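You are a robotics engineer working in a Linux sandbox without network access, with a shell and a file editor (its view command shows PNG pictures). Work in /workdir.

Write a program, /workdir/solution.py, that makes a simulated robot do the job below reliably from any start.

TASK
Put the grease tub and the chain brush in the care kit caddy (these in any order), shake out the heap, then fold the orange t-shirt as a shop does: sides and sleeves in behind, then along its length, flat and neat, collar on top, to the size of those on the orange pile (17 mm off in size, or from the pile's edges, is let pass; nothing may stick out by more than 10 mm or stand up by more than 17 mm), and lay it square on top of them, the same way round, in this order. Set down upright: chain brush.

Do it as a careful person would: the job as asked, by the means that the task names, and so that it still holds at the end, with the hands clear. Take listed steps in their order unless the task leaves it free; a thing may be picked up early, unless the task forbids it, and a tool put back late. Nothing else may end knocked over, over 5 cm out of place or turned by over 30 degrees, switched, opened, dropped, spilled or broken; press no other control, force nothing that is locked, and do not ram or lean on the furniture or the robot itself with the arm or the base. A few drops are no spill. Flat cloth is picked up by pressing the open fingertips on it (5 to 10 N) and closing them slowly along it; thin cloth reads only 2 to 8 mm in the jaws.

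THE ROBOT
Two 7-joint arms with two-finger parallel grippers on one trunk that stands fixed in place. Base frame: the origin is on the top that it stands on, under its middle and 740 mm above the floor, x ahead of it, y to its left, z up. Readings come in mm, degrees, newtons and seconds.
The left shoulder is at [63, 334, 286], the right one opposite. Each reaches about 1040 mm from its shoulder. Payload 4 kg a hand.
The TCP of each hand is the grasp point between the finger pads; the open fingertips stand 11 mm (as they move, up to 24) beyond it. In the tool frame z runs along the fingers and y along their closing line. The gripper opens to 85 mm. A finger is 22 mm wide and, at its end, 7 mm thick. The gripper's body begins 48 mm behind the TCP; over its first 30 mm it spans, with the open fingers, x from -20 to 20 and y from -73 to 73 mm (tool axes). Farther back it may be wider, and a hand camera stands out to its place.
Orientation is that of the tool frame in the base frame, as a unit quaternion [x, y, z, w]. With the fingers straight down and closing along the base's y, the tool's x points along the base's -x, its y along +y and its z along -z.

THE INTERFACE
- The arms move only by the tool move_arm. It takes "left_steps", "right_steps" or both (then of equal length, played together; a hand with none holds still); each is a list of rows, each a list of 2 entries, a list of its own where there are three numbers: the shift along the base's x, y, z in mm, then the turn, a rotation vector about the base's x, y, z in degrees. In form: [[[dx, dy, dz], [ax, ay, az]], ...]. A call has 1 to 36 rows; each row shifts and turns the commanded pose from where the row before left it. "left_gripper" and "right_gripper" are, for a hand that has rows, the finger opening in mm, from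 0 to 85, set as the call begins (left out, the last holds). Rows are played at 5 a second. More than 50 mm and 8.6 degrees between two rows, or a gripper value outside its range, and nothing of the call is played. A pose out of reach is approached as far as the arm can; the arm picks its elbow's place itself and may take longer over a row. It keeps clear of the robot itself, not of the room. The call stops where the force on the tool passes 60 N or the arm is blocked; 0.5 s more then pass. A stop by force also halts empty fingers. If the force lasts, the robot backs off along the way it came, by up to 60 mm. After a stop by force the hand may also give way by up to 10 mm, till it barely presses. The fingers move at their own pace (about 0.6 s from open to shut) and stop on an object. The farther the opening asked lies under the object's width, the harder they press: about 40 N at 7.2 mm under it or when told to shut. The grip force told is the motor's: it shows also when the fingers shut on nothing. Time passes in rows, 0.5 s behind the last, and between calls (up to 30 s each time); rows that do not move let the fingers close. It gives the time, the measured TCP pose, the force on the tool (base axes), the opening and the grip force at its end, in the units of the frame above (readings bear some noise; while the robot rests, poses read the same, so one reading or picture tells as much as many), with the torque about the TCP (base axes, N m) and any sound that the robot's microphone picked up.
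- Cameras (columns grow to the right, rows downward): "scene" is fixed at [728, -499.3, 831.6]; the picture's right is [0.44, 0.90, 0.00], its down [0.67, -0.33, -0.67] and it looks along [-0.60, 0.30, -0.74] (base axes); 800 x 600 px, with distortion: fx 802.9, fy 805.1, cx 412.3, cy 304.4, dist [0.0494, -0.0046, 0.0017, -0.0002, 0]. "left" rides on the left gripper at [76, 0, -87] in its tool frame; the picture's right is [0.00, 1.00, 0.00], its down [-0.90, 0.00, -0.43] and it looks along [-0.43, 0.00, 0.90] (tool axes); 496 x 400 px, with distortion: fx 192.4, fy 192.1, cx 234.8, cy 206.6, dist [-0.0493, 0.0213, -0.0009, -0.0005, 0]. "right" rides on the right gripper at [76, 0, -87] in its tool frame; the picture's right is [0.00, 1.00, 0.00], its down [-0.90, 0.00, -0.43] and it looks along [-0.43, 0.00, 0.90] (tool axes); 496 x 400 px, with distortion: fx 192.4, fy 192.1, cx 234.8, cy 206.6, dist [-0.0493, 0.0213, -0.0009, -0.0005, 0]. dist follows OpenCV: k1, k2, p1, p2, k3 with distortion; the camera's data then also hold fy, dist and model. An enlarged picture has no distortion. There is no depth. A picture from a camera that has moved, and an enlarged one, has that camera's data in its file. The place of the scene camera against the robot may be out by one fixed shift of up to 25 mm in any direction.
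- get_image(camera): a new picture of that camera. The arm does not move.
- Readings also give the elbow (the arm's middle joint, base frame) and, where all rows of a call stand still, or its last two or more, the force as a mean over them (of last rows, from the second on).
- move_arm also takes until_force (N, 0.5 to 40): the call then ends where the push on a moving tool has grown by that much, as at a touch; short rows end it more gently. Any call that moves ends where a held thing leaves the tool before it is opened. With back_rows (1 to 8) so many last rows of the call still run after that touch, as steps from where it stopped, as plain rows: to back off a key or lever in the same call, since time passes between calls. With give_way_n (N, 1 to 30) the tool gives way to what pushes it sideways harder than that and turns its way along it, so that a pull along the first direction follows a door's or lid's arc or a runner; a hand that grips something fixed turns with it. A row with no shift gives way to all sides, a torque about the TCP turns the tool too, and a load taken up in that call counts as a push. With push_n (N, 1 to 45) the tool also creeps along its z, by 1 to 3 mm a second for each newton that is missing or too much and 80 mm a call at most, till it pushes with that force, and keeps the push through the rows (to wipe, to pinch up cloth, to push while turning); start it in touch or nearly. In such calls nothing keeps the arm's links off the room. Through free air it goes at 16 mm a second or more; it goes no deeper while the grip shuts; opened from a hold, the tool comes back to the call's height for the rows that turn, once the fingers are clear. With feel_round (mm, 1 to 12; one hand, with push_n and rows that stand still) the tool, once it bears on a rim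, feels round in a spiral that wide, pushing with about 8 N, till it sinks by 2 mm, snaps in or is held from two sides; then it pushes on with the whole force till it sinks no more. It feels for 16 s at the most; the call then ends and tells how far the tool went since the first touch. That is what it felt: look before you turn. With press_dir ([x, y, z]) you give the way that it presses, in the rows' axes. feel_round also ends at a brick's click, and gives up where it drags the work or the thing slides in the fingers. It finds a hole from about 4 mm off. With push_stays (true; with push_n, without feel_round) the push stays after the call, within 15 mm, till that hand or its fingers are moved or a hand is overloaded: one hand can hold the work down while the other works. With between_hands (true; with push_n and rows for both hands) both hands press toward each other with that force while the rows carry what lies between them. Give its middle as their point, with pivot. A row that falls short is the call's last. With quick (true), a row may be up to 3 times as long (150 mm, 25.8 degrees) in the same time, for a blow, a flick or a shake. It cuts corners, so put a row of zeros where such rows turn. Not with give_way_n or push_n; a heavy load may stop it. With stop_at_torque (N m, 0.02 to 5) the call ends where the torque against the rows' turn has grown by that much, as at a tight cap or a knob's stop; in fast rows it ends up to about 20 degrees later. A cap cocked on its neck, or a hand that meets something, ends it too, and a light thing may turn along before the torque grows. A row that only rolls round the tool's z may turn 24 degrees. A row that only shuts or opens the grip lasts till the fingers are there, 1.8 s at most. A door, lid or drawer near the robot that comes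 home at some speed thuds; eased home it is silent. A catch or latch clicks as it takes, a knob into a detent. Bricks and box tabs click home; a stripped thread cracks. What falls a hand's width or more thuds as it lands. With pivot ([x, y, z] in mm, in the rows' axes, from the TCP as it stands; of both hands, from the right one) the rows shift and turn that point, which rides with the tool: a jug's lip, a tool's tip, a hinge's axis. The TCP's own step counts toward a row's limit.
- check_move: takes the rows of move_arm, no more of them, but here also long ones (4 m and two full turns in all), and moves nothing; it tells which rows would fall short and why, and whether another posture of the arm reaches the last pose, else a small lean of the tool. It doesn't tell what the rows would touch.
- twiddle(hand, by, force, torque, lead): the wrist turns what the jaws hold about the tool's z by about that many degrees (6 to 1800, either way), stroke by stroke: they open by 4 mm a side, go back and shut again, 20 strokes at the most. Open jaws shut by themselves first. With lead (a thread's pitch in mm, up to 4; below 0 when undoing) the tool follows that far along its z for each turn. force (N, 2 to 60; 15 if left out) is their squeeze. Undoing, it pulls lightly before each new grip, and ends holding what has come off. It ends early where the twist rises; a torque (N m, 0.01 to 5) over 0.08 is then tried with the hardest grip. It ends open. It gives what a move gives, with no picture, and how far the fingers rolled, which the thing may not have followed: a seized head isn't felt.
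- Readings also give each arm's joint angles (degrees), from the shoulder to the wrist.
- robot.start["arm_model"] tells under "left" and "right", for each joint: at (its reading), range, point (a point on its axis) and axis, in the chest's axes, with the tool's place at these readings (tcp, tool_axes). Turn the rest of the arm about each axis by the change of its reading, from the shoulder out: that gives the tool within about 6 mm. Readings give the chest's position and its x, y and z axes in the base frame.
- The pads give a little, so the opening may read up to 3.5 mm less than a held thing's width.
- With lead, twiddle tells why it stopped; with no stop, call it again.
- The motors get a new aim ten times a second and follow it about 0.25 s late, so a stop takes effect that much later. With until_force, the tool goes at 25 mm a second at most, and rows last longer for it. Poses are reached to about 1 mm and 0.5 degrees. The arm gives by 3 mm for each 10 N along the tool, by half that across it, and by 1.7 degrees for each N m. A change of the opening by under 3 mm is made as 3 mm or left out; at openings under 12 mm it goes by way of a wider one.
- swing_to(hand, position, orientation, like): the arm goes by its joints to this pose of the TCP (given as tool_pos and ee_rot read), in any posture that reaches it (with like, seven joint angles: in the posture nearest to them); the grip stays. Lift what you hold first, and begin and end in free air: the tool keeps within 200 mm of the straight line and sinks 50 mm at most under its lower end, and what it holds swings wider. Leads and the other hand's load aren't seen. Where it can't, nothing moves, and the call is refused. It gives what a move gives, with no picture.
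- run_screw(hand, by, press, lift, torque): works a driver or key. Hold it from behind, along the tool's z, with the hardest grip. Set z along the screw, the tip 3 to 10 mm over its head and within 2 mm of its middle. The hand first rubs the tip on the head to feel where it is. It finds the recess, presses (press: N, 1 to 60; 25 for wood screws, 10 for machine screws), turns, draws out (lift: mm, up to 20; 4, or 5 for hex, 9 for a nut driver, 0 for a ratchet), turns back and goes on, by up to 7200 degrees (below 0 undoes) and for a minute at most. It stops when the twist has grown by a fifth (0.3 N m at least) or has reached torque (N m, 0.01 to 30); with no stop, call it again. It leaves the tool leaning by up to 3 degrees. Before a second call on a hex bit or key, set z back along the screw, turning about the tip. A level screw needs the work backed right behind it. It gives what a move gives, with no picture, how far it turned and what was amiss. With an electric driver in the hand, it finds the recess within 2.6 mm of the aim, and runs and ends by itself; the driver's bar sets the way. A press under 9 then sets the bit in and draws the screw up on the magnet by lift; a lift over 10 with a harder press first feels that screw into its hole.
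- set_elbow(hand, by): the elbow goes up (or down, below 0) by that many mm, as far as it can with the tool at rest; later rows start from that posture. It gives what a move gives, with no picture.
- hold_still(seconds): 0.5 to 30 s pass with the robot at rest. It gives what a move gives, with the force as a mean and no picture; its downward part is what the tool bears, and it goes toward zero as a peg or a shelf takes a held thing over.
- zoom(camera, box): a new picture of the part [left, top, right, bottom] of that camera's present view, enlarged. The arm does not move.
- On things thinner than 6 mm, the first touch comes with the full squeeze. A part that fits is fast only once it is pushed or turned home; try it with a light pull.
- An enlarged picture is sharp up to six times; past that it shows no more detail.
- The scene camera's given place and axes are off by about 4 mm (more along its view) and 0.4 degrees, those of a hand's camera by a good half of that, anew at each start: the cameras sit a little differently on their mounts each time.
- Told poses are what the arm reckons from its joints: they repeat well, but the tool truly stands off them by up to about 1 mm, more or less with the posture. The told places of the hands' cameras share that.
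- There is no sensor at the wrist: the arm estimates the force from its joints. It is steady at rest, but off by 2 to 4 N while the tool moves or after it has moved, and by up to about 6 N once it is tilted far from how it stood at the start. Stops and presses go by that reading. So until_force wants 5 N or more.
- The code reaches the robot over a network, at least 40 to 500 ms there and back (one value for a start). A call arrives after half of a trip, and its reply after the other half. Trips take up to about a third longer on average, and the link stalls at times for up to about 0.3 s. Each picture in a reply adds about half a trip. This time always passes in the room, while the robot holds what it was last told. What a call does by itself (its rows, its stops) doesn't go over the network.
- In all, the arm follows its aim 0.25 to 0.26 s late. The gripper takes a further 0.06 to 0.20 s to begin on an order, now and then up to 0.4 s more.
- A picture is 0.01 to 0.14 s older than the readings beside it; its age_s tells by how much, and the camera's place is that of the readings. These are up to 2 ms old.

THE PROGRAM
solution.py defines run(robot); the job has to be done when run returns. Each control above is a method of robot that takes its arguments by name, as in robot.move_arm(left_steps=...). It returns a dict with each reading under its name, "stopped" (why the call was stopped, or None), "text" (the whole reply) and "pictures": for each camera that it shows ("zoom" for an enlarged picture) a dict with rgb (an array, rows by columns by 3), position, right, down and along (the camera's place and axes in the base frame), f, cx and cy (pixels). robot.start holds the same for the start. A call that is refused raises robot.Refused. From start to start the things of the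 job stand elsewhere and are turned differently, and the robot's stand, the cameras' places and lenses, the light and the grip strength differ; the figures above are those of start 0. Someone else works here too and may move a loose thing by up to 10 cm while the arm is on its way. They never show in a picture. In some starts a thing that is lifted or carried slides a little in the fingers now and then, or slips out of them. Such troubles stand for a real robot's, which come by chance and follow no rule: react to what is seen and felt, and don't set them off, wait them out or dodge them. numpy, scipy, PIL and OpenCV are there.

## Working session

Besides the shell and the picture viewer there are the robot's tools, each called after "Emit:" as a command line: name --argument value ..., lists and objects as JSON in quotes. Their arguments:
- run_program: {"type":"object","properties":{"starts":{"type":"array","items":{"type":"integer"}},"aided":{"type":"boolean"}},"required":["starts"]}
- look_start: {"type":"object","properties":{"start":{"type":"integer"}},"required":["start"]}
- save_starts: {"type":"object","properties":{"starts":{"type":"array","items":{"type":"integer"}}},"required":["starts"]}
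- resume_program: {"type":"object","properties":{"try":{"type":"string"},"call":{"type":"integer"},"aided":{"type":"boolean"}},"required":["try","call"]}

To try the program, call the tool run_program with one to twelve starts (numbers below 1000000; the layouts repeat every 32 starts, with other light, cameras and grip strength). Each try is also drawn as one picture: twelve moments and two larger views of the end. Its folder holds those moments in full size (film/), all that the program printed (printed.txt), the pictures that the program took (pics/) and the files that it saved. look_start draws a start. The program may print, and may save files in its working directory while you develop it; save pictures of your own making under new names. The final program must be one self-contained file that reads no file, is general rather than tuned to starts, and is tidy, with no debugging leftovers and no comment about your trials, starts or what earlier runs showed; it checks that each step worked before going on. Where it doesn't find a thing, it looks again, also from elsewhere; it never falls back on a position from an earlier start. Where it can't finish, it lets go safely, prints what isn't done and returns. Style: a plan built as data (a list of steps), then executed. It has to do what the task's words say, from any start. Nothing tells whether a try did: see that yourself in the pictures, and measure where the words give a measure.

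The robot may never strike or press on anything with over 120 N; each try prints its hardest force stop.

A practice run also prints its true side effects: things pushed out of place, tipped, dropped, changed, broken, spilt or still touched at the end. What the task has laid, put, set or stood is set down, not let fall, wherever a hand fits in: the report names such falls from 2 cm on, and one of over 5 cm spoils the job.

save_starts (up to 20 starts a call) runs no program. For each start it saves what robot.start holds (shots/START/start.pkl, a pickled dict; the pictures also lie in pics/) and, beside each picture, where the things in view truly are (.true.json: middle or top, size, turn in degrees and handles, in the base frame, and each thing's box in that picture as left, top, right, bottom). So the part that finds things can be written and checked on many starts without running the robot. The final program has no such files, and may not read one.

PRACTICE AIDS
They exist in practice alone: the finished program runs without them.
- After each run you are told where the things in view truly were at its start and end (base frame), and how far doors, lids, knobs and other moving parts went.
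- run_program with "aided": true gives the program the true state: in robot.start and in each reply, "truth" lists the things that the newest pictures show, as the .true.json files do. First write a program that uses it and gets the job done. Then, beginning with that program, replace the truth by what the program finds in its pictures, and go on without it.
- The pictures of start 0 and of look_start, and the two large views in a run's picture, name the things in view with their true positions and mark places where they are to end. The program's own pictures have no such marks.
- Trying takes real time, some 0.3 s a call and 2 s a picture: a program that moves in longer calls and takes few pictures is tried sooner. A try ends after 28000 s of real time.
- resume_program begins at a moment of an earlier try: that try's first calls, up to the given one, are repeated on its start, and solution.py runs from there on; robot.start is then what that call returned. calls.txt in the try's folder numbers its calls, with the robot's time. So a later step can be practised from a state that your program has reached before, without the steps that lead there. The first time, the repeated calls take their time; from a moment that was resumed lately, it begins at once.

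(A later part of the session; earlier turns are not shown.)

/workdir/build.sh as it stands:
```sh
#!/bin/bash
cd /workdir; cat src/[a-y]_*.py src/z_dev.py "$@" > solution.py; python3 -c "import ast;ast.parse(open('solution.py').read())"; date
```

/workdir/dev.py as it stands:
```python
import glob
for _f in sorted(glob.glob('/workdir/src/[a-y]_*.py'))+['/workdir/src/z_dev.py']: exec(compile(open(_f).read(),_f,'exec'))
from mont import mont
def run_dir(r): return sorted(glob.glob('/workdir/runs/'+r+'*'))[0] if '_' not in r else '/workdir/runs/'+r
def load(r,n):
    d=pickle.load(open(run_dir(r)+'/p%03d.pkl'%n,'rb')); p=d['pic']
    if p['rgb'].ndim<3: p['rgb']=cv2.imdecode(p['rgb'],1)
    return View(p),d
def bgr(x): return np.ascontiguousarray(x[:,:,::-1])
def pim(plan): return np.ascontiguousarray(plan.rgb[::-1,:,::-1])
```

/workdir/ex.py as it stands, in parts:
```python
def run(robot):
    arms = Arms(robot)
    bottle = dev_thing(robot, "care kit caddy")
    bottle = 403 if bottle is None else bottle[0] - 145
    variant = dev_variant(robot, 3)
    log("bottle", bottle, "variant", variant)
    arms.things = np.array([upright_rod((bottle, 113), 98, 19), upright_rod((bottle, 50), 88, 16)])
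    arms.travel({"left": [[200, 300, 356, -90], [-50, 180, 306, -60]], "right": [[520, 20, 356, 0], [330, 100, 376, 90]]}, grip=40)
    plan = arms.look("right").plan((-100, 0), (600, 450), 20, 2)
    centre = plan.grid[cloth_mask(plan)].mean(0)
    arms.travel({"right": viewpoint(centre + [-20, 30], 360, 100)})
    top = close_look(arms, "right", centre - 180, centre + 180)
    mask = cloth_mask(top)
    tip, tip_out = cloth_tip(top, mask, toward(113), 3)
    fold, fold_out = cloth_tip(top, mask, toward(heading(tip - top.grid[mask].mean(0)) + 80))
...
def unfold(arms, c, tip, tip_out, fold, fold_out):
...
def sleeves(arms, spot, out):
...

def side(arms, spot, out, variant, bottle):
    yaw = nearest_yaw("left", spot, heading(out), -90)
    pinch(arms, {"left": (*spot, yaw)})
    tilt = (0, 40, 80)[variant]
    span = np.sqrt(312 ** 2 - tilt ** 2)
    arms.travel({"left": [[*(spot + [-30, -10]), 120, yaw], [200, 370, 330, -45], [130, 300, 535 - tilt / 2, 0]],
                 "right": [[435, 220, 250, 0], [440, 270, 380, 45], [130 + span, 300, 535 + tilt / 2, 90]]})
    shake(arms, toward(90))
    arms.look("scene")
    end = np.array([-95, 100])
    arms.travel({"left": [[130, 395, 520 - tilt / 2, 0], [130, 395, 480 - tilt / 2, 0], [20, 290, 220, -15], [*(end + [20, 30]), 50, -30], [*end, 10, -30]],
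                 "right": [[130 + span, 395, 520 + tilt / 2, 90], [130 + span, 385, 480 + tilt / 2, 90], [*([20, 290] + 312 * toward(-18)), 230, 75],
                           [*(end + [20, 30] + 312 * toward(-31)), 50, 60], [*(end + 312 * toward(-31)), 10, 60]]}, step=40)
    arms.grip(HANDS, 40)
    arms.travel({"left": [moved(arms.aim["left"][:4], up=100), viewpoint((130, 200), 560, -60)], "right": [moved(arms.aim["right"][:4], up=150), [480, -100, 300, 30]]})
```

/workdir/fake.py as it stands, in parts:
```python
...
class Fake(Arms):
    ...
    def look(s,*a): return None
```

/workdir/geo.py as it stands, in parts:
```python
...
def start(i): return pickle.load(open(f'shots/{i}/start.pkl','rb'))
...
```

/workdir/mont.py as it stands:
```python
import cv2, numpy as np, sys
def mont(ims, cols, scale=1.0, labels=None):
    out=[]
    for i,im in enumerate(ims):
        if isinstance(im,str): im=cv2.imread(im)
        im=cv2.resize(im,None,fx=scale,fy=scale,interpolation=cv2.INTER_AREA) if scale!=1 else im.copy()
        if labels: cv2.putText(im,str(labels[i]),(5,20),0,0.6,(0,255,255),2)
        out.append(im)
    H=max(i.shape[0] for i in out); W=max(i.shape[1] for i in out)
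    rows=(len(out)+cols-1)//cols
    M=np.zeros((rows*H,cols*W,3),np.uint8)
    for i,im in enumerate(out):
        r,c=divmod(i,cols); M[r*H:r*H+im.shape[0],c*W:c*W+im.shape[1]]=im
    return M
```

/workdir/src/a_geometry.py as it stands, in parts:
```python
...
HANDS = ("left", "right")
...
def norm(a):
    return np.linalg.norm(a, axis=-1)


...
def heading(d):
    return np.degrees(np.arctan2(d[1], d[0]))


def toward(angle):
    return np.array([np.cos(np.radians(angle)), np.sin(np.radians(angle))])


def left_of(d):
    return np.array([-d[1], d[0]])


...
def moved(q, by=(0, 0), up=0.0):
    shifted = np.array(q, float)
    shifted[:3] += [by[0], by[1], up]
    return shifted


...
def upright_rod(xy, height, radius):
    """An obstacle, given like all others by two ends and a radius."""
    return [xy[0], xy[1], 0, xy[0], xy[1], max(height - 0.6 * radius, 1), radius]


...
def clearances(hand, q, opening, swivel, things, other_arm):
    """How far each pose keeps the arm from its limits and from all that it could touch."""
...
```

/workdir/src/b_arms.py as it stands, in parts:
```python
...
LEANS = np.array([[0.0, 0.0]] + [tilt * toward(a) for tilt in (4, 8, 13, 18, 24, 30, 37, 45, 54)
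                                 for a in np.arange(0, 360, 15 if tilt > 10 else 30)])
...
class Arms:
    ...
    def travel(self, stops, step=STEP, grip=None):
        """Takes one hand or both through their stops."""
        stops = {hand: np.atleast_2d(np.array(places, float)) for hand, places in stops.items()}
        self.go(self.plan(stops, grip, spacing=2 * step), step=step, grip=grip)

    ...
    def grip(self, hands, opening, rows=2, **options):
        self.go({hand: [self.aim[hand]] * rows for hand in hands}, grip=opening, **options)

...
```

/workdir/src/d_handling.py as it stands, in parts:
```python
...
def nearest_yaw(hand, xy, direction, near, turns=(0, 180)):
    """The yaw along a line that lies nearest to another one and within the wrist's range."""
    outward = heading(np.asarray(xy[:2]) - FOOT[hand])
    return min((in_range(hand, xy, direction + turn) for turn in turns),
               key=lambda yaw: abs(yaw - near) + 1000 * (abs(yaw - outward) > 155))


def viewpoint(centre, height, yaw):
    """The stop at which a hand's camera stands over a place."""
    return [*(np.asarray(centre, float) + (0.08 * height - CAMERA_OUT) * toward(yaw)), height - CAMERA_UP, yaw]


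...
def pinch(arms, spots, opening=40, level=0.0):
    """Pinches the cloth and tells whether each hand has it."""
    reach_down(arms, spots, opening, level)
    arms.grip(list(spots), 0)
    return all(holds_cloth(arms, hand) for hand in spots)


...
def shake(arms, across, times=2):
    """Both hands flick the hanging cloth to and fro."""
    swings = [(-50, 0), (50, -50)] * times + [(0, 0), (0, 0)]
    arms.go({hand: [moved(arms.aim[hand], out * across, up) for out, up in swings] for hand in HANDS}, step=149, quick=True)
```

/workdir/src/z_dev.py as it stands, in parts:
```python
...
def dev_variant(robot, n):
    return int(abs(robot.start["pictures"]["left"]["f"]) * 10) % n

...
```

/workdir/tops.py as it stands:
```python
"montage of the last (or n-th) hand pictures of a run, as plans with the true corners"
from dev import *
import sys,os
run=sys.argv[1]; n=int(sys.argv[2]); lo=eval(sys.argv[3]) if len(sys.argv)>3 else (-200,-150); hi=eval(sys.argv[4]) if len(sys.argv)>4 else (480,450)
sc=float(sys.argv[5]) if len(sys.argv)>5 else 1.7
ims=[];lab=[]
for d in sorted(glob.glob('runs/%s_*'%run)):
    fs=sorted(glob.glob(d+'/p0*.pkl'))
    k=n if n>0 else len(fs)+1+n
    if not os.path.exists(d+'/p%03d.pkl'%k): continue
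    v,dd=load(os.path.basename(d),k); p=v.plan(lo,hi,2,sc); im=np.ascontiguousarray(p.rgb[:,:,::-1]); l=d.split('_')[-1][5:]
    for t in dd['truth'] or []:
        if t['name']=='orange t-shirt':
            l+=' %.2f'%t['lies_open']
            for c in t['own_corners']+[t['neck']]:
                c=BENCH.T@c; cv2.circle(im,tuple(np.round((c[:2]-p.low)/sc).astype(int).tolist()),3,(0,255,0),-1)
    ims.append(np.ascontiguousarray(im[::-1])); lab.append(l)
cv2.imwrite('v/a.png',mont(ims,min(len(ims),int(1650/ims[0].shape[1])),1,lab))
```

View /workdir/v/a.png

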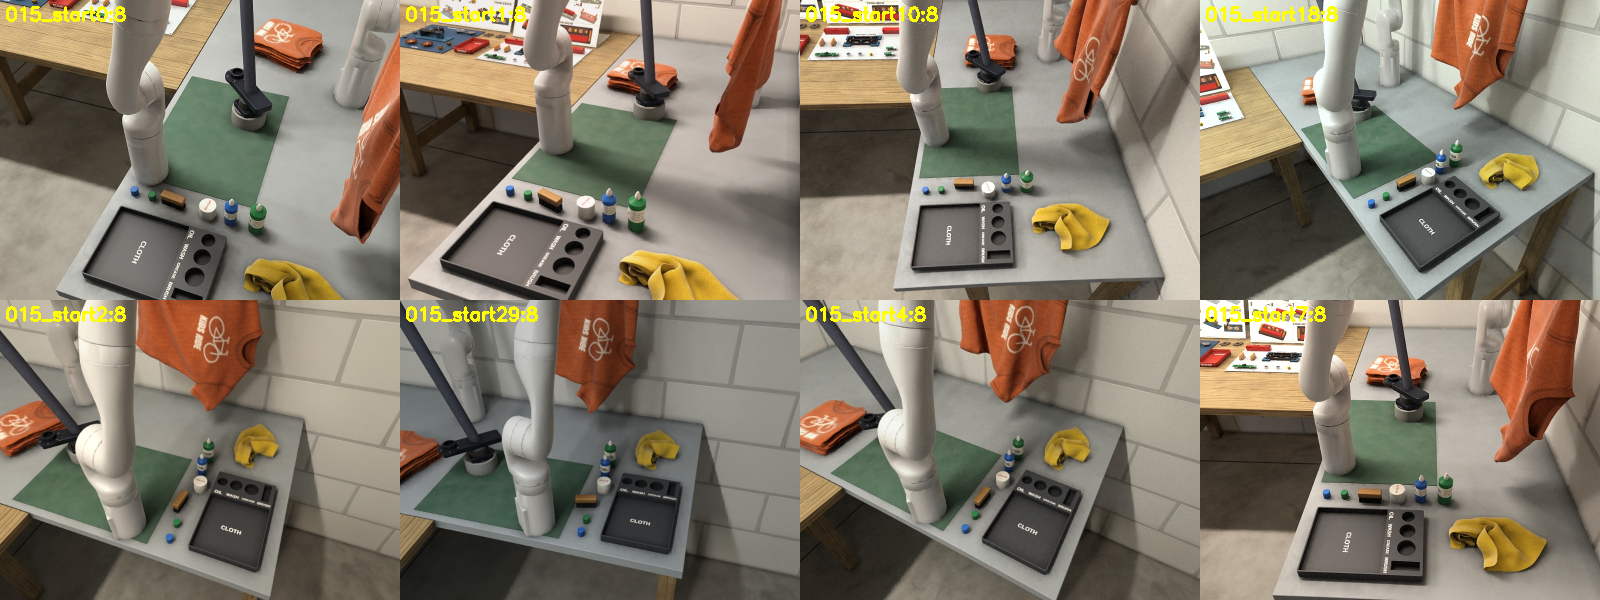

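```bash
cd /workdir && cat >> src/a_geometry.py <<'EOF'


def block_rods(centre, angle, size, height):
    """Rods that fill a flat block whose length points along the angle."""
    along, radius = toward(angle), height / 2
    ends = [centre + side * (size[1] / 2 - 0.6 * radius) * along for side in (1, -1)]
    offsets = np.linspace(-1, 1, 5) * (size[0] / 2 - 0.6 * radius)
    return [[*(ends[0] + k * left_of(along)), radius, *(ends[1] + k * left_of(along)), radius, radius + 3] for k in offsets]
EOF
cat > t3.py <<'EOF'
from dev import *
things=np.array(block_rods(np.array([-255.,35]),82,(189,229),64)+[upright_rod((403,113),98,19)])
far=np.array([[2000,2000,2000,1.]])
def best(hand,xy,yaw,op=40):
    opts=np.column_stack([np.tile([*xy,0,yaw],(len(LEANS),1)),LEANS])
    cl=clearances(hand,opts,op,0.,things,far); room=np.min(list(cl.values()),0)
    roll=np.abs(LEANS@left_of(toward(yaw)))
    ok=room>10
    if not ok.any(): return '   --%3d  '%room.max()
    k=np.argmin(norm(LEANS)+3*roll+1000*~ok); return '%2d/%2d@%4d'%(norm(LEANS[k]),roll[k],heading(LEANS[k]))
for hand,yaws in (('left',(-105,-60,-15,30,75)),('right',(75,120,165))):
  for yaw in yaws:
    print(hand,'yaw',yaw,'   u=',list(range(-140,41,30)))
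    for v in (180,150,120,90):
        print(v,' '.join(best(hand,(u,v),yaw) for u in range(-140,41,30)))
EOF
python3 t3.py
```

```text
left yaw -105    u= [-140, -110, -80, -50, -20, 10, 40]
180 30/28@ 150 23/16@ 119 24/ 6@  90 24/ 0@  75 18/ 4@  90 13/ 0@  75  0/ 0@   0
150    --  5   24/23@ 180 18/ 4@  90 18/ 0@  75 13/ 0@  75  4/ 2@-149 12/ 0@-105
120    ---19      --  3   13/13@ 165 18/ 4@  59  8/ 5@-149 18/ 4@-120 24/ 0@-105
90    ---22      --  3   24/16@-149 18/ 9@  45 24/ 6@-120 37/ 0@-105 37/ 0@-105
left yaw -60    u= [-140, -110, -80, -50, -20, 10, 40]
180    --  9   24/12@ 150 18/ 0@ 119 18/ 4@ 105 13/ 9@ 165  4/ 2@ 150  0/ 0@   0
150    -- -7      --  8   18/ 4@ 105 24/24@-149 18/17@-135 12/11@-120  4/ 2@ -90
120    ---20      --  5   37/35@-135 37/35@-135 30/25@-120 24/20@-120 12/ 9@-105
90    ---18      --  5      --  0   45/38@-120 45/38@-120 37/26@-105 24/16@-105
left yaw -15    u= [-140, -110, -80, -50, -20, 10, 40]
180 45/31@-150 24/ 0@ 165 24/ 0@ 165 18/ 0@ 165 13/ 0@ 165  4/ 1@ 180  0/ 0@   0
150    -- -5   24/ 0@ 165 18/ 0@ 165 13/ 0@ 165 13/ 0@ 165  4/ 1@ 180  0/ 0@   0
120    -- -6   18/ 0@ 165 18/ 9@-165 13/ 6@-165  4/ 1@ 180 12/12@-120 45/ 0@ 165
90    -- -4   37/26@-149 37/26@-149 24/20@-135 24/23@-120 37/37@-105 45/38@-135
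left yaw 30    u= [-140, -110, -80, -50, -20, 10, 40]
180 45/ 0@-150 37/ 0@-149 30/ 0@-149 24/ 0@-149 18/ 0@-149  8/ 0@-149  0/ 0@   0
150    --  8   37/ 0@-149 30/ 0@-149 24/ 0@-149 13/ 0@-149  4/ 0@-149  0/ 0@   0
120    -- -5   37/ 0@-149 30/ 0@-149 18/ 0@-149 30/ 0@-149 24/ 0@-149 18/ 0@-149
90    ---10   45/ 0@-150 13/ 3@-165 24/ 0@  29 45/11@-135 45/ 0@-150 30/ 0@-149
left yaw 75    u= [-140, -110, -80, -50, -20, 10, 40]
180 30/28@ 150 23/16@ 119 24/ 6@  90 24/ 0@  75 24/ 0@  75 13/ 0@  75  0/ 0@   0
150    --  3   24/23@ 180 18/ 4@  90 18/ 0@  75 13/ 0@  75  4/ 1@  90  0/ 0@   0
120    ---19      --  4   13/ 6@ 105 13/ 0@  75  4/ 1@  90  4/ 1@-120 12/ 0@-105
90    ---20      --  4    8/ 2@  90 13/ 6@  44 24/ 6@-120 37/ 0@-105 24/ 0@-105
right yaw 75    u= [-140, -110, -80, -50, -20, 10, 40]
180  0/ 0@   0  0/ 0@   0  0/ 0@   0  0/ 0@   0  0/ 0@   0  0/ 0@   0  0/ 0@   0
150    --  5   18/ 0@-105  0/ 0@   0  0/ 0@   0  0/ 0@   0  0/ 0@   0  0/ 0@   0
120    ---13      --  4    4/ 1@-120  0/ 0@   0  0/ 0@   0  4/ 1@ -90 12/ 0@-105
90    ---20      --  4    0/ 0@   0  0/ 0@   0 18/ 0@-105 18/ 0@-105 24/ 0@-105
right yaw 120    u= [-140, -110, -80, -50, -20, 10, 40]
180 24/ 0@ -59 13/ 0@ -59  0/ 0@   0  0/ 0@   0  0/ 0@   0  0/ 0@   0  0/ 0@   0
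150    -- -7      --  8    0/ 0@   0  0/ 0@   0  0/ 0@   0  0/ 0@   0  0/ 0@   0
120    ---19      --  5    0/ 0@   0  0/ 0@   0  4/ 0@ -59 13/ 0@ -59 13/ 0@ -59
90    ---16      --  7    0/ 0@   0  4/ 0@ -59 13/ 0@ -59 18/ 0@ -59 24/ 0@ -59
right yaw 165    u= [-140, -110, -80, -50, -20, 10, 40]
180 54/27@-165  4/ 1@ 180  0/ 0@   0  0/ 0@   0  0/ 0@   0  0/ 0@   0  0/ 0@   0
150    -- -5   18/ 0@ 165  0/ 0@   0  0/ 0@   0  0/ 0@   0  0/ 0@   0  0/ 0@   0
120    -- -5   13/ 0@ 165  0/ 0@   0  0/ 0@   0  0/ 0@   0  4/ 1@   0 24/ 0@ -14
90    -- -2   13/ 0@ 165  0/ 0@   0  4/ 1@   0 18/ 0@ -14 30/ 7@ -30 37/ 9@ -30
```

```bash
cd /workdir && python3 - <<'EOF'
s=open('ex.py').read()
i=s.index('def side(')
s=s[:i]+'''def side(arms, spot, out, variant, bottle):
    yaw = nearest_yaw("left", spot, heading(out), -90)
    pinch(arms, {"left": (*spot, yaw)})
    tilt = (100, 60, 100)[variant]
    shift = (0, 0, 80)[variant]
    span = np.sqrt(312 ** 2 - tilt ** 2)
    arms.travel({"left": [[*(spot + [-30, -10]), 120, yaw], [200, 370, 330, -45], [100, 300, 520 - tilt, 0]],
                 "right": [[435, 220, 250, 0], [440, 270, 380, 45], [100 + span, 300, 520, 90]]})
    shake(arms, toward(90))
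    L = np.array([-72 + 0.55 * (bottle - 403), 118])
    R = L + 312 * toward(-36)
    SL = np.array([L[0] + 95 + shift, 400])
    SR = SL + [span, 0]
    arms.travel({"left": [*SL, 490 - tilt, 0], "right": [*SR, 490, 90]}, step=25)
    arms.look("scene")
    left, right = [], []
    for H in (460, 400, 330, 260, 190, 110, 60, 10):
        h = max(H - tilt, 10)
        r = R + (SR - R) * (H - 10) / 460
        l = L + (SL - L) * min((h - 10) / 275, 1)
        l[0] = r[0] - np.sqrt(312 ** 2 - (H - h) ** 2 - (r[1] - l[1]) ** 2)
        turn = heading(r - l)
        left.append([*l, h, turn * 0.5])
        right.append([*r, H, 90 + turn])
    log(np.round(left), np.round(right))
    arms.travel({"left": left, "right": right}, step=40)
    arms.grip(HANDS, 40)
    arms.travel({"left": [moved(arms.aim["left"][:4], up=100), viewpoint((150, 170), 560, -90)], "right": [moved(arms.aim["right"][:4], up=150), [480, -100, 300, 30]]})
'''
s=s.replace('''upright_rod((bottle, 50), 88, 16)])''','''upright_rod((bottle, 50), 88, 16)] + block_rods(np.array([bottle - 670, 30]), 85, (189, 229), 64))''')
open('ex.py','w').write(s)
s=open('src/z_dev.py').read()
s=s.replace('''int(abs(robot.start["pictures"]["left"]["f"]) * 10) % n''','''int(abs(robot.start["left_tool_pos"][0] + robot.start["right_tool_pos"][1]) * 10) % n''')
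open('src/z_dev.py','w').write(s)
EOF
cat > t1.py <<'EOF'
from fake import *
exec(open('ex.py').read())
import sys
log=print
for st,c,tip,to,fold,fo,b,var in [(10,(324,232),(281,321),104,(230,196),182,503,0),(0,(150,228),(125,320),110,(60,190),185,353,1),(7,(300,270),(215,340),140,(230,180),220,403,2)]:
    a=Fake(st,b,True); t=time.time()
    a.things=np.vstack([a.things,block_rods(np.array([b - 670, 30]), 85, (189, 229), 64)])
    a.travel({"left": [[200, 300, 356, -90], [-50, 180, 306, -60]], "right": [[520, 20, 356, 0], [330, 100, 376, 90]]}, grip=40)
    c=np.array(c,float)
    a.travel({"right": viewpoint(c + [-20, 30], 360, 100)})
    unfold(a,c,np.array(tip,float),toward(to),np.array(fold,float),toward(fo))
    sleeves(a,np.array([144.,153]),toward(-113))
    a.quiet=False
    side(a,np.array([350.,385]),toward(50),var,b)
    print(a.worst,a.rows,time.time()-t)
class R: pass
for s in range(32):
    r=R(); r.start=pickle.load(open('shots/%d/start.pkl'%s,'rb')); print(s,dev_variant(r,3),end='; ')
EOF
python3 t1.py
```

```text
l 9 [350, 385, 2, -130, 9, 9] maxlean 18 J [38, 46, 0, 97, 18, 28, 122] 
l 2 [350, 385, 2, -130, 9, 9] maxlean 13 J [38, 46, 0, 97, 18, 28, 122] 
l 22 [100, 300, 420, 0, 0, 0] maxlean 13 J [51, -3, 10, 84, 1, 99, 4] 
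r 22 [396, 300, 520, 90, 3, 13] maxlean 13 J [28, 24, -8, 33, 5, 110, 12] 
l 6 [100, 300, 420, 0, 0, 0] maxlean 0 J [51, -3, 10, 84, 1, 99, 4] 
r 6 [396, 300, 520, 90, 3, 13] maxlean 13 J [28, 24, -9, 33, 5, 111, 12] 
l 7 [78, 400, 390, 0, 0, 24] maxlean 24 J [52, -6, 4, 98, 24, 90, -3] 
r 7 [374, 400, 490, 90, 0, 30] maxlean 30 J [25, 19, -12, 53, -1, 78, 10] 
[[ 75. 400. 360.  -1.]
 [ 66. 400. 300.  -7.]
 [ 49. 344. 230.  -8.]
 [ 27. 272. 160.  -8.]
 [  6. 200.  90.  -8.]
 [-18. 118.  10.  -8.]
 [-27. 118.  10. -13.]
 [-17. 118.  10. -18.]] [[371. 390. 460.  88.]
 [353. 329. 400.  76.]
 [332. 258. 330.  73.]
 [310. 188. 260.  73.]
 [289. 117. 190.  74.]
 [265.  36. 110.  74.]
 [250. -15.  60.  64.]
 [235. -65.  10.  54.]]
l 25 [-17, 118, 10, -18, -11, -7] maxlean 24 J [61, 32, -14, 139, -13, 16, 2] {'things': (11, 23)}
r 25 [235, -65, 10, 54, 0, -24] maxlean 30 J [48, 36, -7, 141, 0, 27, -46] 
l 2 [-17, 118, 10, -18, -11, -7] maxlean 13 J [61, 32, -14, 139, -13, 16, 2] 
r 2 [235, -65, 10, 54, 0, -24] maxlean 24 J [48, 36, -7, 141, 0, 27, -46] 
l 14 [150, 201, 449, -90, 0, 0] maxlean 13 J [71, 6, 16, 70, -2, 104, 80] 
r 14 [480, -100, 300, 30, 0, 0] maxlean 24 J [25, -16, 34, 114, 9, 79, -9] 
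{'ljoints': 19, 'lwall': 18, 'lbench': 58, 'lpost': 18, 'litself': 43, 'lthings': 11, 'lother arm': 22, 'lq7': 119, 'lq5': 439, 'rjoints': 18, 'rwall': 19, 'rbench': 56, 'rpost': 112, 'ritself': 26, 'rthings': 123, 'rother arm': 20, 'rq7': 118, 'rq5': 489} 400 2.0139191150665283
l 9 [350, 385, 2, -130, 9, 9] maxlean 18 J [32, 47, -11, 97, 32, 30, 110] 
l 2 [350, 385, 2, -130, 9, 9] maxlean 13 J [32, 47, -11, 97, 32, 30, 110] 
l 23 [100, 300, 460, 0, 0, 0] maxlean 13 J [36, -1, -4, 75, 0, 106, 5] 
r 23 [406, 300, 520, 90, 9, 16] maxlean 18 J [29, 19, -10, 42, 10, 102, 11] 
l 6 [100, 300, 460, 0, 0, 0] maxlean 0 J [36, -1, -4, 75, 0, 106, 5] 
r 6 [406, 300, 520, 90, 9, 16] maxlean 18 J [28, 19, -11, 42, 11, 102, 11] 
l 7 [-4, 400, 430, 0, 0, 24] maxlean 24 J [32, -17, -9, 98, 21, 97, 7] 
r 7 [302, 400, 490, 90, 0, 30] maxlean 30 J [32, 18, -15, 56, 5, 77, 0] 
[[  -8.  400.  400.   -1.]
 [ -19.  400.  340.   -7.]
 [ -23.  385.  270.  -12.]
 [ -46.  313.  200.  -12.]
 [ -69.  241.  130.  -12.]
 [ -95.  159.   50.  -12.]
 [-109.  118.   10.  -13.]
 [ -99.  118.   10.  -18.]] [[298. 390. 460.  88.]
 [279. 329. 400.  77.]
 [256. 258. 330.  66.]
 [234. 188. 260.  66.]
 [211. 117. 190.  66.]
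 [185.  36. 110.  66.]
 [169. -15.  60.  64.]
 [153. -65.  10.  54.]]
l 26 [-99, 118, 10, -18, 12, 21] maxlean 24 J [124, 36, -8, 138, 36, 31, -103] 
r 26 [153, -65, 10, 54, 0, -18] maxlean 30 J [61, 34, -16, 141, 0, 22, -66] 
l 2 [-99, 118, 10, -18, 12, 21] maxlean 24 J [124, 36, -8, 138, 36, 31, -103] 
r 2 [153, -65, 10, 54, 0, -18] maxlean 18 J [61, 34, -16, 141, -1, 21, -66] 
l 14 [150, 201, 449, -90, 0, 0] maxlean 24 J [73, 6, 18, 70, -2, 104, 80] 
r 14 [480, -100, 300, 30, 0, 0] maxlean 18 J [30, -17, 37, 114, 11, 80, -11] 
{'ljoints': 21, 'lwall': 18, 'lbench': 49, 'lpost': 22, 'litself': 20, 'lthings': 47, 'lother arm': 20, 'lq7': 102, 'lq5': 391, 'rjoints': 23, 'rwall': 19, 'rbench': 58, 'rpost': 42, 'ritself': 17, 'rthings': 123, 'rother arm': 20, 'rq7': 106, 'rq5': 464} 405 1.845874309539795
l 9 [350, 385, 2, -130, 9, 9] maxlean 18 J [32, 47, -10, 97, 32, 30, 110] 
l 2 [350, 385, 2, -130, 9, 9] maxlean 13 J [32, 47, -10, 97, 32, 30, 110] 
l 23 [100, 300, 420, 0, 0, 0] maxlean 13 J [36, -2, -4, 84, 0, 99, 5] 
r 23 [396, 300, 520, 90, 0, 18] maxlean 18 J [11, 21, -34, 42, 10, 102, 7] 
l 6 [100, 300, 420, 0, 0, 0] maxlean 0 J [36, -2, -4, 84, 0, 99, 5] 
r 6 [396, 300, 520, 90, 0, 18] maxlean 18 J [10, 21, -36, 42, 11, 102, 7] 
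l 7 [103, 400, 390, 0, 0, 24] maxlean 24 J [39, -3, -8, 95, 24, 89, -2] 
r 7 [399, 400, 490, 90, 0, 30] maxlean 30 J [10, 23, -37, 51, 11, 79, 6] 
[[ 98. 400. 360.  -1.]
 [ 78. 400. 300.  -7.]
 [ 49. 344. 230.  -8.]
 [ 16. 272. 160.  -8.]
 [-18. 200.  90.  -8.]
 [-56. 118.  10.  -8.]
 [-74. 118.  10. -13.]
 [-72. 118.  10. -18.]] [[394. 390. 460.  88.]
 [365. 329. 400.  76.]
 [332. 258. 330.  73.]
 [299. 188. 260.  73.]
 [266. 117. 190.  74.]
 [228.  36. 110.  74.]
 [204. -15.  60.  64.]
 [180. -65.  10.  54.]]
l 25 [-72, 118, 10, -18, -26, -15] maxlean 30 J [38, 44, -31, 139, -4, 22, 2] 
r 25 [180, -65, 10, 54, 9, -16] maxlean 30 J [64, 35, -20, 141, 21, 26, -95] 
l 2 [-72, 118, 10, -18, -26, -15] maxlean 30 J [38, 44, -31, 139, -4, 22, 2] 
r 2 [180, -65, 10, 54, 9, -16] maxlean 18 J [64, 35, -20, 141, 21, 26, -94] 
l 15 [150, 201, 449, -90, 0, 0] maxlean 30 J [57, 6, 0, 70, 0, 104, 78] 
r 15 [480, -100, 300, 30, 0, 0] maxlean 18 J [15, -14, 28, 114, 7, 79, -5] 
{'ljoints': 22, 'lwall': 18, 'lbench': 46, 'lpost': 20, 'litself': 43, 'lthings': 65, 'lother arm': 20, 'lq7': 119, 'lq5': 393, 'rjoints': 22, 'rwall': 19, 'rbench': 57, 'rpost': 57, 'ritself': 16, 'rthings': 111, 'rother arm': 20, 'rq7': 111, 'rq5': 414} 417 1.9146144390106201
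0 1; 1 0; 2 0; 3 1; 4 2; 5 2; 6 0; 7 0; 8 2; 9 2; 10 1; 11 1; 12 2; 13 2; 14 2; 15 1; 16 2; 17 2; 18 1; 19 1; 20 0; 21 1; 22 2; 23 2; 24 2; 25 2; 26 1; 27 2; 28 2; 29 2; 30 0; 31 0; 
```

```bash
cd /workdir && python3 - <<'EOF'
s=open('ex.py').read()
s=s.replace('''        l[0] = r[0] - np.sqrt(312 ** 2 - (H - h) ** 2 - (r[1] - l[1]) ** 2)
''','''        if H > 150:
            l[0] = r[0] - np.sqrt(312 ** 2 - (H - h) ** 2 - (r[1] - l[1]) ** 2)
''')
s=s.replace("R = L + 312 * toward(-36)","R = L + 312 * toward(-35 + 0.06 * max(bottle - 403, 0))")
open('ex.py','w').write(s)
EOF
./build.sh ex.py
```

```text
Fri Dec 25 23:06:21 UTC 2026
```

Emit:
run_program --starts '[1,2,6,11,15,4,5]' --aided true

```text
start 1: the program ran to its end; ended at 94 s after 39 calls; force stops 0; side effects: none; picture: runs/016_start1/film.png
truly, at the start (base frame, mm): grease tub middle [354.0, -359.0, 19.0], turned -55.0 degrees; care kit caddy top [375.0, -542.0, 4.0], turned -45.0 degrees; chain brush middle [296.0, -424.0, 18.0], turned -60.0 degrees; orange t-shirt middle [402.0, -88.0, 22.0], its own corners (two of the hem, then the upper outer ends) [[354.0, -59.0, 3.0], [409.0, -89.0, 2.0], [368.0, -150.0, 1.0], [473.0, 12.0, 2.0]], the middle of its top edge [457.0, -107.0, 2.0], 22% lying open; care kit caddy middle [405.0, -511.0, 11.0], turned -45.0 degrees; oil bottle middle [391.0, -320.0, 44.0], turned -45.0 degrees; bottle cap middle [248.0, -463.0, 10.0], turned -45.0 degrees; wash bottle middle [435.0, -276.0, 49.0], turned -45.0 degrees; bottle cap middle [214.0, -497.0, 10.0], turned -45.0 degrees; yellow polishing cloth middle [588.0, -296.0, 16.0], its own corners [[612.0, -311.0, 1.0], [546.0, -372.0, 1.0], [654.0, -355.0, 48.0], [689.0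, -218.0, 1.0]], 27% lying open
truly, at the end (base frame, mm): grease tub middle [354.0, -359.0, 19.0], turned -55.0 degrees; care kit caddy top [375.0, -542.0, 4.0], turned -45.0 degrees; chain brush middle [296.0, -424.0, 18.0], turned -60.0 degrees; orange t-shirt middle [232.0, 4.0, 9.0], its own corners (two of the hem, then the upper outer ends) [[73.0, 108.0, 6.0], [183.0, 202.0, 2.0], [417.0, 78.0, 1.0], [142.0, -200.0, 15.0]], the middle of its top edge [332.0, -141.0, 2.0], 71% lying open; bottle cap middle [248.0, -463.0, 10.0], turned -45.0 degrees; oil bottle middle [391.0, -320.0, 44.0], turned -45.0 degrees; bottle cap middle [214.0, -497.0, 10.0], turned -45.0 degrees; wash bottle middle [435.0, -276.0, 49.0], turned -45.0 degrees; care kit caddy middle [405.0, -511.0, 11.0], turned -45.0 degrees

start 2: the program ran to its end; ended at 98 s after 39 calls; force stops 0; side effects: none; picture: runs/016_start2/film.png
truly, at the start (base frame, mm): grease tub middle [289.0, -304.0, 19.0], turned -46.0 degrees; care kit caddy top [304.0, -471.0, 4.0], turned -45.0 degrees; chain brush middle [212.0, -334.0, 18.0], turned -53.0 degrees; orange t-shirt middle [325.0, 12.0, 22.0], its own corners (two of the hem, then the upper outer ends) [[270.0, 20.0, 3.0], [331.0, 15.0, 2.0], [319.0, -58.0, 1.0], [350.0, 133.0, 2.0]], the middle of its top edge [382.0, 17.0, 2.0], 22% lying open; care kit caddy middle [334.0, -441.0, 11.0], turned -45.0 degrees; wash bottle middle [364.0, -206.0, 49.0], turned -45.0 degrees; yellow polishing cloth middle [517.0, -226.0, 16.0], its own corners [[541.0, -240.0, 1.0], [475.0, -301.0, 1.0], [583.0, -285.0, 48.0], [618.0, -148.0, 1.0]], 27% lying open; oil bottle middle [320.0, -250.0, 44.0], turned -45.0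 degrees; bottle cap middle [177.0, -392.0, 10.0], turned -45.0 degrees
truly, at the end (base frame, mm): grease tub middle [289.0, -304.0, 19.0], turned -46.0 degrees; care kit caddy top [304.0, -471.0, 4.0], turned -45.0 degrees; chain brush middle [212.0, -334.0, 18.0], turned -53.0 degrees; orange t-shirt middle [218.0, 5.0, 7.0], its own corners (two of the hem, then the upper outer ends) [[35.0, 154.0, 2.0], [239.0, 258.0, 2.0], [420.0, 0.0, 4.0], [71.0, -162.0, 34.0]], the middle of its top edge [288.0, -165.0, 4.0], 84% lying open; bottle cap middle [177.0, -392.0, 10.0], turned -45.0 degrees; care kit caddy middle [334.0, -441.0, 11.0], turned -45.0 degrees; oil bottle middle [320.0, -250.0, 44.0], turned -45.0 degrees; bottle cap middle [144.0, -426.0, 10.0], turned -45.0 degrees; wash bottle middle [364.0, -206.0, 49.0], turned -45.0 degrees; yellow polishing cloth middle [517.0, -226.0, 16.0], its own corners [[541.0, -240.0, 1.0], [475.0, -301.0, 1.0], [583.0, -285.0, 48.0], [618.0, -148.0, 1.0]], 27% lying open

start 6: the program crashed; ended at 32 s after 12 calls; force stops 1, the hardest at 60 N; side effects: club tee is still touched; picture: runs/016_start6/film.png
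truly, at the start (base frame, mm): grease tub middle [278.0, -289.0, 19.0], turned -22.0 degrees; care kit caddy top [304.0, -471.0, 4.0], turned -45.0 degrees; chain brush middle [235.0, -355.0, 18.0], turned -61.0 degrees; orange t-shirt middle [308.0, -2.0, 22.0], its own corners (two of the hem, then the upper outer ends) [[259.0, 24.0, 3.0], [315.0, -2.0, 2.0], [279.0, -66.0, 1.0], [373.0, 103.0, 2.0]], the middle of its top edge [364.0, -17.0, 2.0], 22% lying open; yellow polishing cloth middle [517.0, -226.0, 16.0], its own corners [[541.0, -240.0, 1.0], [475.0, -301.0, 1.0], [583.0, -285.0, 48.0], [618.0, -148.0, 1.0]], 27% lying open; wash bottle middle [364.0, -206.0, 49.0], turned -45.0 degrees; care kit caddy middle [334.0, -441.0, 11.0], turned -45.0 degrees; oil bottle middle [320.0, -250.0, 44.0], turned -45.0 degrees; bottle cap middle [177.0, -392.0, 10.0], turned -45.0 degrees; bottle cap middle [144.0, -426.0, 10.0], turned -45.0 degrees
truly, at the end (base frame, mm): grease tub middle [278.0, -289.0, 19.0], turned -22.0 degrees; care kit caddy top [304.0, -471.0, 4.0], turned -45.0 degrees; chain brush middle [235.0, -355.0, 18.0], turned -61.0 degrees; orange t-shirt middle [306.0, 17.0, 59.0], its own corners (two of the hem, then the upper outer ends) [[216.0, 106.0, 113.0], [142.0, 103.0, 70.0], [279.0, -65.0, 1.0], [400.0, 26.0, 175.0]], the middle of its top edge [362.0, -9.0, 8.0], 28% lying open; wash bottle middle [364.0, -206.0, 49.0], turned -45.0 degrees; oil bottle middle [320.0, -250.0, 44.0], turned -45.0 degrees; yellow polishing cloth middle [517.0, -226.0, 16.0], its own corners [[541.0, -240.0, 1.0], [475.0, -301.0, 1.0], [583.0, -285.0, 48.0], [618.0, -148.0, 1.0]], 27% lying open; folded orange t-shirt middle [-162.0, 221.0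, 52.0], turned -35.0 degrees; folded orange t-shirt middle [-158.0, 233.0, 31.0], turned -34.0 degrees
Traceback (most recent call last):
  File "solution.py", line 612, in run
    unfold(arms, centre, tip - 11 * tip_out, tip_out, fold - 15 * fold_out, fold_out)
    ~~~~~~^^^^^^^^^^^^^^^^^^^^^^^^^^^^^^^^^^^^^^^^^^^^^^^^^^^^^^^^^^^^^^^^^^^^^^^^^^^
  File "solution.py", line 634, in unfold
    arms.travel({"right": [[*(tip + [10, -10]), 86, right_yaw], [c[0] + 110, 290, 236, 45], [390, 260, 476, 0], [390, 120, 476, 0]],
    ~~~~~~~~~~~^^^^^^^^^^^^^^^^^^^^^^^^^^^^^^^^^^^^^^^^^^^^^^^^^^^^^^^^^^^^^^^^^^^^^^^^^^^^^^^^^^^^^^^^^^^^^^^^^^^^^^^^^^^^^^^^^^^^^
  File "solution.py", line 288, in travel
    self.go(self.plan(stops, grip, spacing=2 * step), step=step, grip=grip)
    ~~~~~~~^^^^^^^^^^^^^^^^^^^^^^^^^^^^^^^^^^^^^^^^^^^^^^^^^^^^^^^^^^^^^^^^
  File "solution.py", line 333, in go
    raise Trouble(reply["stopped"] or "a pose was out of reach")
<run_path>.Trouble: stopped in row 9 (right hand): the force on the tool passed its limit at 60 N (the readings are from after the stop); the commanded pose is now the measured one

start 11: the program ran to its end; ended at 91 s after 39 calls; force stops 0; side effects: none; picture: runs/016_start11/film.png
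truly, at the start (base frame, mm): grease tub middle [276.0, -302.0, 19.0], turned -38.0 degrees; care kit caddy top [304.0, -471.0, 4.0], turned -45.0 degrees; chain brush middle [229.0, -352.0, 18.0], turned -41.0 degrees; orange t-shirt middle [322.0, 13.0, 22.0], its own corners (two of the hem, then the upper outer ends) [[267.0, 25.0, 3.0], [329.0, 16.0, 2.0], [311.0, -56.0, 1.0], [356.0, 132.0, 2.0]], the middle of its top edge [380.0, 14.0, 2.0], 22% lying open; wash bottle middle [364.0, -206.0, 49.0], turned -45.0 degrees; oil bottle middle [320.0, -250.0, 44.0], turned -45.0 degrees; care kit caddy middle [335.0, -440.0, 11.0], turned -45.0 degrees; yellow polishing cloth middle [517.0, -225.0, 16.0], its own corners [[541.0, -240.0, 1.0], [476.0, -301.0, 1.0], [583.0, -285.0, 48.0], [618.0, -147.0, 1.0]], 27% lying open; bottle cap middle [178.0, -392.0, 10.0], turned -45.0 degrees; bottle cap middle [144.0, -426.0, 10.0], turned -45.0 degrees
truly, at the end (base frame, mm): grease tub middle [276.0, -302.0, 19.0], turned -38.0 degrees; care kit caddy top [304.0, -471.0, 4.0], turned -45.0 degrees; chain brush middle [229.0, -352.0, 18.0], turned -41.0 degrees; orange t-shirt middle [208.0, 20.0, 6.0], its own corners (two of the hem, then the upper outer ends) [[25.0, 133.0, 16.0], [222.0, 281.0, 13.0], [440.0, 48.0, 1.0], [76.0, -167.0, 24.0]], the middle of its top edge [290.0, -153.0, 3.0], 86% lying open; bottle cap middle [178.0, -392.0, 10.0], turned -45.0 degrees; care kit caddy middle [335.0, -440.0, 11.0], turned -45.0 degrees; oil bottle middle [320.0, -250.0, 44.0], turned -45.0 degrees; bottle cap middle [144.0, -426.0, 10.0], turned -45.0 degrees; wash bottle middle [364.0, -206.0, 49.0], turned -45.0 degrees; yellow polishing cloth middle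 [517.0, -225.0, 16.0], its own corners [[541.0, -240.0, 1.0], [476.0, -301.0, 1.0], [583.0, -285.0, 48.0], [618.0, -147.0, 1.0]], 27% lying open

start 15: the program ran to its end; ended at 89 s after 39 calls; force stops 0; side effects: none; picture: runs/016_start15/film.png
truly, at the start (base frame, mm): grease tub middle [285.0, -312.0, 19.0], turned -43.0 degrees; care kit caddy top [304.0, -471.0, 4.0], turned -45.0 degrees; chain brush middle [217.0, -343.0, 18.0], turned -52.0 degrees; orange t-shirt middle [369.0, 2.0, 22.0], its own corners (two of the hem, then the upper outer ends) [[317.0, 21.0, 3.0], [376.0, 3.0, 2.0], [348.0, -65.0, 1.0], [419.0, 114.0, 1.0]], the middle of its top edge [426.0, -6.0, 2.0], 22% lying open; wash bottle middle [364.0, -206.0, 49.0], turned -45.0 degrees; yellow polishing cloth middle [517.0, -225.0, 16.0], its own corners [[541.0, -240.0, 1.0], [476.0, -301.0, 1.0], [583.0, -285.0, 48.0], [618.0, -147.0, 1.0]], 27% lying open; oil bottle middle [320.0, -250.0, 44.0], turned -45.0 degrees; care kit caddy middle [335.0, -440.0, 11.0], turned -45.0 degrees; bottle cap middle [178.0, -392.0, 10.0], turned -45.0 degrees; bottle cap middle [144.0, -426.0, 10.0], turned -45.0 degrees
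truly, at the end (base frame, mm): grease tub middle [285.0, -312.0, 19.0], turned -43.0 degrees; care kit caddy top [304.0, -471.0, 4.0], turned -45.0 degrees; chain brush middle [217.0, -343.0, 18.0], turned -52.0 degrees; orange t-shirt middle [178.0, 56.0, 8.0], its own corners (two of the hem, then the upper outer ends) [[46.0, 89.0, 22.0], [169.0, 255.0, 2.0], [387.0, 137.0, 7.0], [80.0, -165.0, 15.0]], the middle of its top edge [282.0, -89.0, 2.0], 75% lying open; bottle cap middle [178.0, -392.0, 10.0], turned -45.0 degrees; care kit caddy middle [335.0, -440.0, 11.0], turned -45.0 degrees; oil bottle middle [320.0, -250.0, 44.0], turned -45.0 degrees; bottle cap middle [144.0, -426.0, 10.0], turned -45.0 degrees; wash bottle middle [364.0, -206.0, 49.0], turned -45.0 degrees; yellow polishing cloth middle [517.0, -225.0, 16.0], its own corners [[541.0, -240.0, 1.0], [476.0, -301.0, 1.0], [583.0, -285.0, 48.0], [618.0, -147.0, 1.0]], 27% lying open

start 4: the program ran to its end; ended at 97 s after 39 calls; force stops 0; side effects: none; picture: runs/016_start4/film.png
truly, at the start (base frame, mm): grease tub middle [284.0, -301.0, 19.0], turned -38.0 degrees; care kit caddy top [304.0, -471.0, 4.0], turned -45.0 degrees; chain brush middle [210.0, -347.0, 18.0], turned -47.0 degrees; orange t-shirt middle [338.0, 0.0, 22.0], its own corners (two of the hem, then the upper outer ends) [[293.0, 32.0, 3.0], [346.0, 0.0, 2.0], [302.0, -59.0, 1.0], [416.0, 96.0, 2.0]], the middle of its top edge [392.0, -21.0, 2.0], 22% lying open; care kit caddy middle [334.0, -441.0, 11.0], turned -45.0 degrees; wash bottle middle [364.0, -206.0, 49.0], turned -45.0 degrees; yellow polishing cloth middle [517.0, -226.0, 16.0], its own corners [[541.0, -240.0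, 1.0], [475.0, -301.0, 1.0], [583.0, -285.0, 48.0], [618.0, -148.0, 1.0]], 27% lying open; oil bottle middle [320.0, -250.0, 44.0], turned -45.0 degrees
truly, at the end (base frame, mm): grease tub middle [284.0, -301.0, 19.0], turned -38.0 degrees; care kit caddy top [304.0, -471.0, 4.0], turned -45.0 degrees; chain brush middle [210.0, -347.0, 18.0], turned -47.0 degrees; orange t-shirt middle [227.0, 2.0, 7.0], its own corners (two of the hem, then the upper outer ends) [[5.0, 140.0, 9.0], [240.0, 236.0, 2.0], [417.0, -37.0, 6.0], [46.0, -154.0, 24.0]], the middle of its top edge [273.0, -60.0, 22.0], 79% lying open; bottle cap middle [177.0, -392.0, 10.0], turned -45.0 degrees; care kit caddy middle [334.0, -441.0, 11.0], turned -45.0 degrees; oil bottle middle [320.0, -250.0, 44.0], turned -45.0 degrees; bottle cap middle [144.0, -426.0, 10.0], turned -45.0 degrees; wash bottle middle [364.0, -206.0, 49.0], turned -45.0 degrees; yellow polishing cloth middle [517.0, -226.0, 16.0], its own corners [[541.0, -240.0, 1.0], [475.0, -301.0, 1.0], [583.0, -285.0, 48.0], [618.0, -148.0, 1.0]], 27% lying open

start 5: the program ran to its end; ended at 91 s after 39 calls; force stops 0; side effects: none; picture: runs/016_start5/film.png
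truly, at the start (base frame, mm): grease tub middle [275.0, -295.0, 19.0], turned -45.0 degrees; care kit caddy top [304.0, -471.0, 4.0], turned -45.0 degrees; chain brush middle [236.0, -365.0, 18.0], turned -43.0 degrees; orange t-shirt middle [350.0, 29.0, 22.0], its own corners (two of the hem, then the upper outer ends) [[310.0, 68.0, 3.0], [357.0, 27.0, 2.0], [304.0, -24.0, 1.0], [442.0, 111.0, 1.0]], the middle of its top edge [400.0, -1.0, 2.0], 22% lying open; care kit caddy middle [335.0, -440.0, 11.0], turned -45.0 degrees; wash bottle middle [364.0, -206.0, 49.0], turned -45.0 degrees; oil bottle middle [320.0, -250.0, 44.0], turned -45.0 degrees; bottle cap middle [178.0, -392.0, 10.0], turned -45.0 degrees; yellow polishing cloth middle [517.0, -225.0, 16.0], its own corners [[541.0, -240.0, 1.0], [476.0, -301.0, 1.0], [583.0, -285.0, 48.0], [618.0, -147.0, 1.0]], 27% lying open; bottle cap middle [144.0, -426.0, 10.0], turned -45.0 degrees
truly, at the end (base frame, mm): grease tub middle [275.0, -295.0, 19.0], turned -45.0 degrees; care kit caddy top [304.0, -471.0, 4.0], turned -45.0 degrees; chain brush middle [236.0, -365.0, 18.0], turned -43.0 degrees; orange t-shirt middle [208.0, 34.0, 8.0], its own corners (two of the hem, then the upper outer ends) [[41.0, 113.0, 11.0], [251.0, 265.0, 2.0], [407.0, 73.0, 1.0], [81.0, -152.0, 7.0]], the middle of its top edge [291.0, -115.0, 3.0], 75% lying open; bottle cap middle [178.0, -392.0, 10.0], turned -45.0 degrees; care kit caddy middle [335.0, -440.0, 11.0], turned -45.0 degrees; oil bottle middle [320.0, -250.0, 44.0], turned -45.0 degrees; bottle cap middle [144.0, -426.0, 10.0], turned -45.0 degrees; wash bottle middle [364.0, -206.0, 49.0], turned -45.0 degrees; yellow polishing cloth middle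 [517.0, -225.0, 16.0], its own corners [[541.0, -240.0, 1.0], [476.0, -301.0, 1.0], [583.0, -285.0, 48.0], [618.0, -147.0, 1.0]], 27% lying open
```

```bash
cd /workdir; python3 tops.py 016 10; grep -H "variant" runs/016*/log.txt; grep -H -e TIGHT -e '>' runs/016*/log.txt | cut -c1-200
```

```text
runs/016_start1/log.txt:bottle 502.70981156687753 variant 0
runs/016_start11/log.txt:bottle 403.0077554195743 variant 1
runs/016_start15/log.txt:bottle 403.0077554195743 variant 1
runs/016_start2/log.txt:bottle 403.0077554195743 variant 0
runs/016_start4/log.txt:bottle 403.0077554195743 variant 2
runs/016_start5/log.txt:bottle 403.0077554195743 variant 2
runs/016_start6/log.txt:bottle 403.0077554195743 variant 0
runs/016_start6/log.txt:   > stopped in row 9 (right hand): the force on the tool passed its limit at 60 N (the readings are from after the stop); the commanded pose is now the measured one
```

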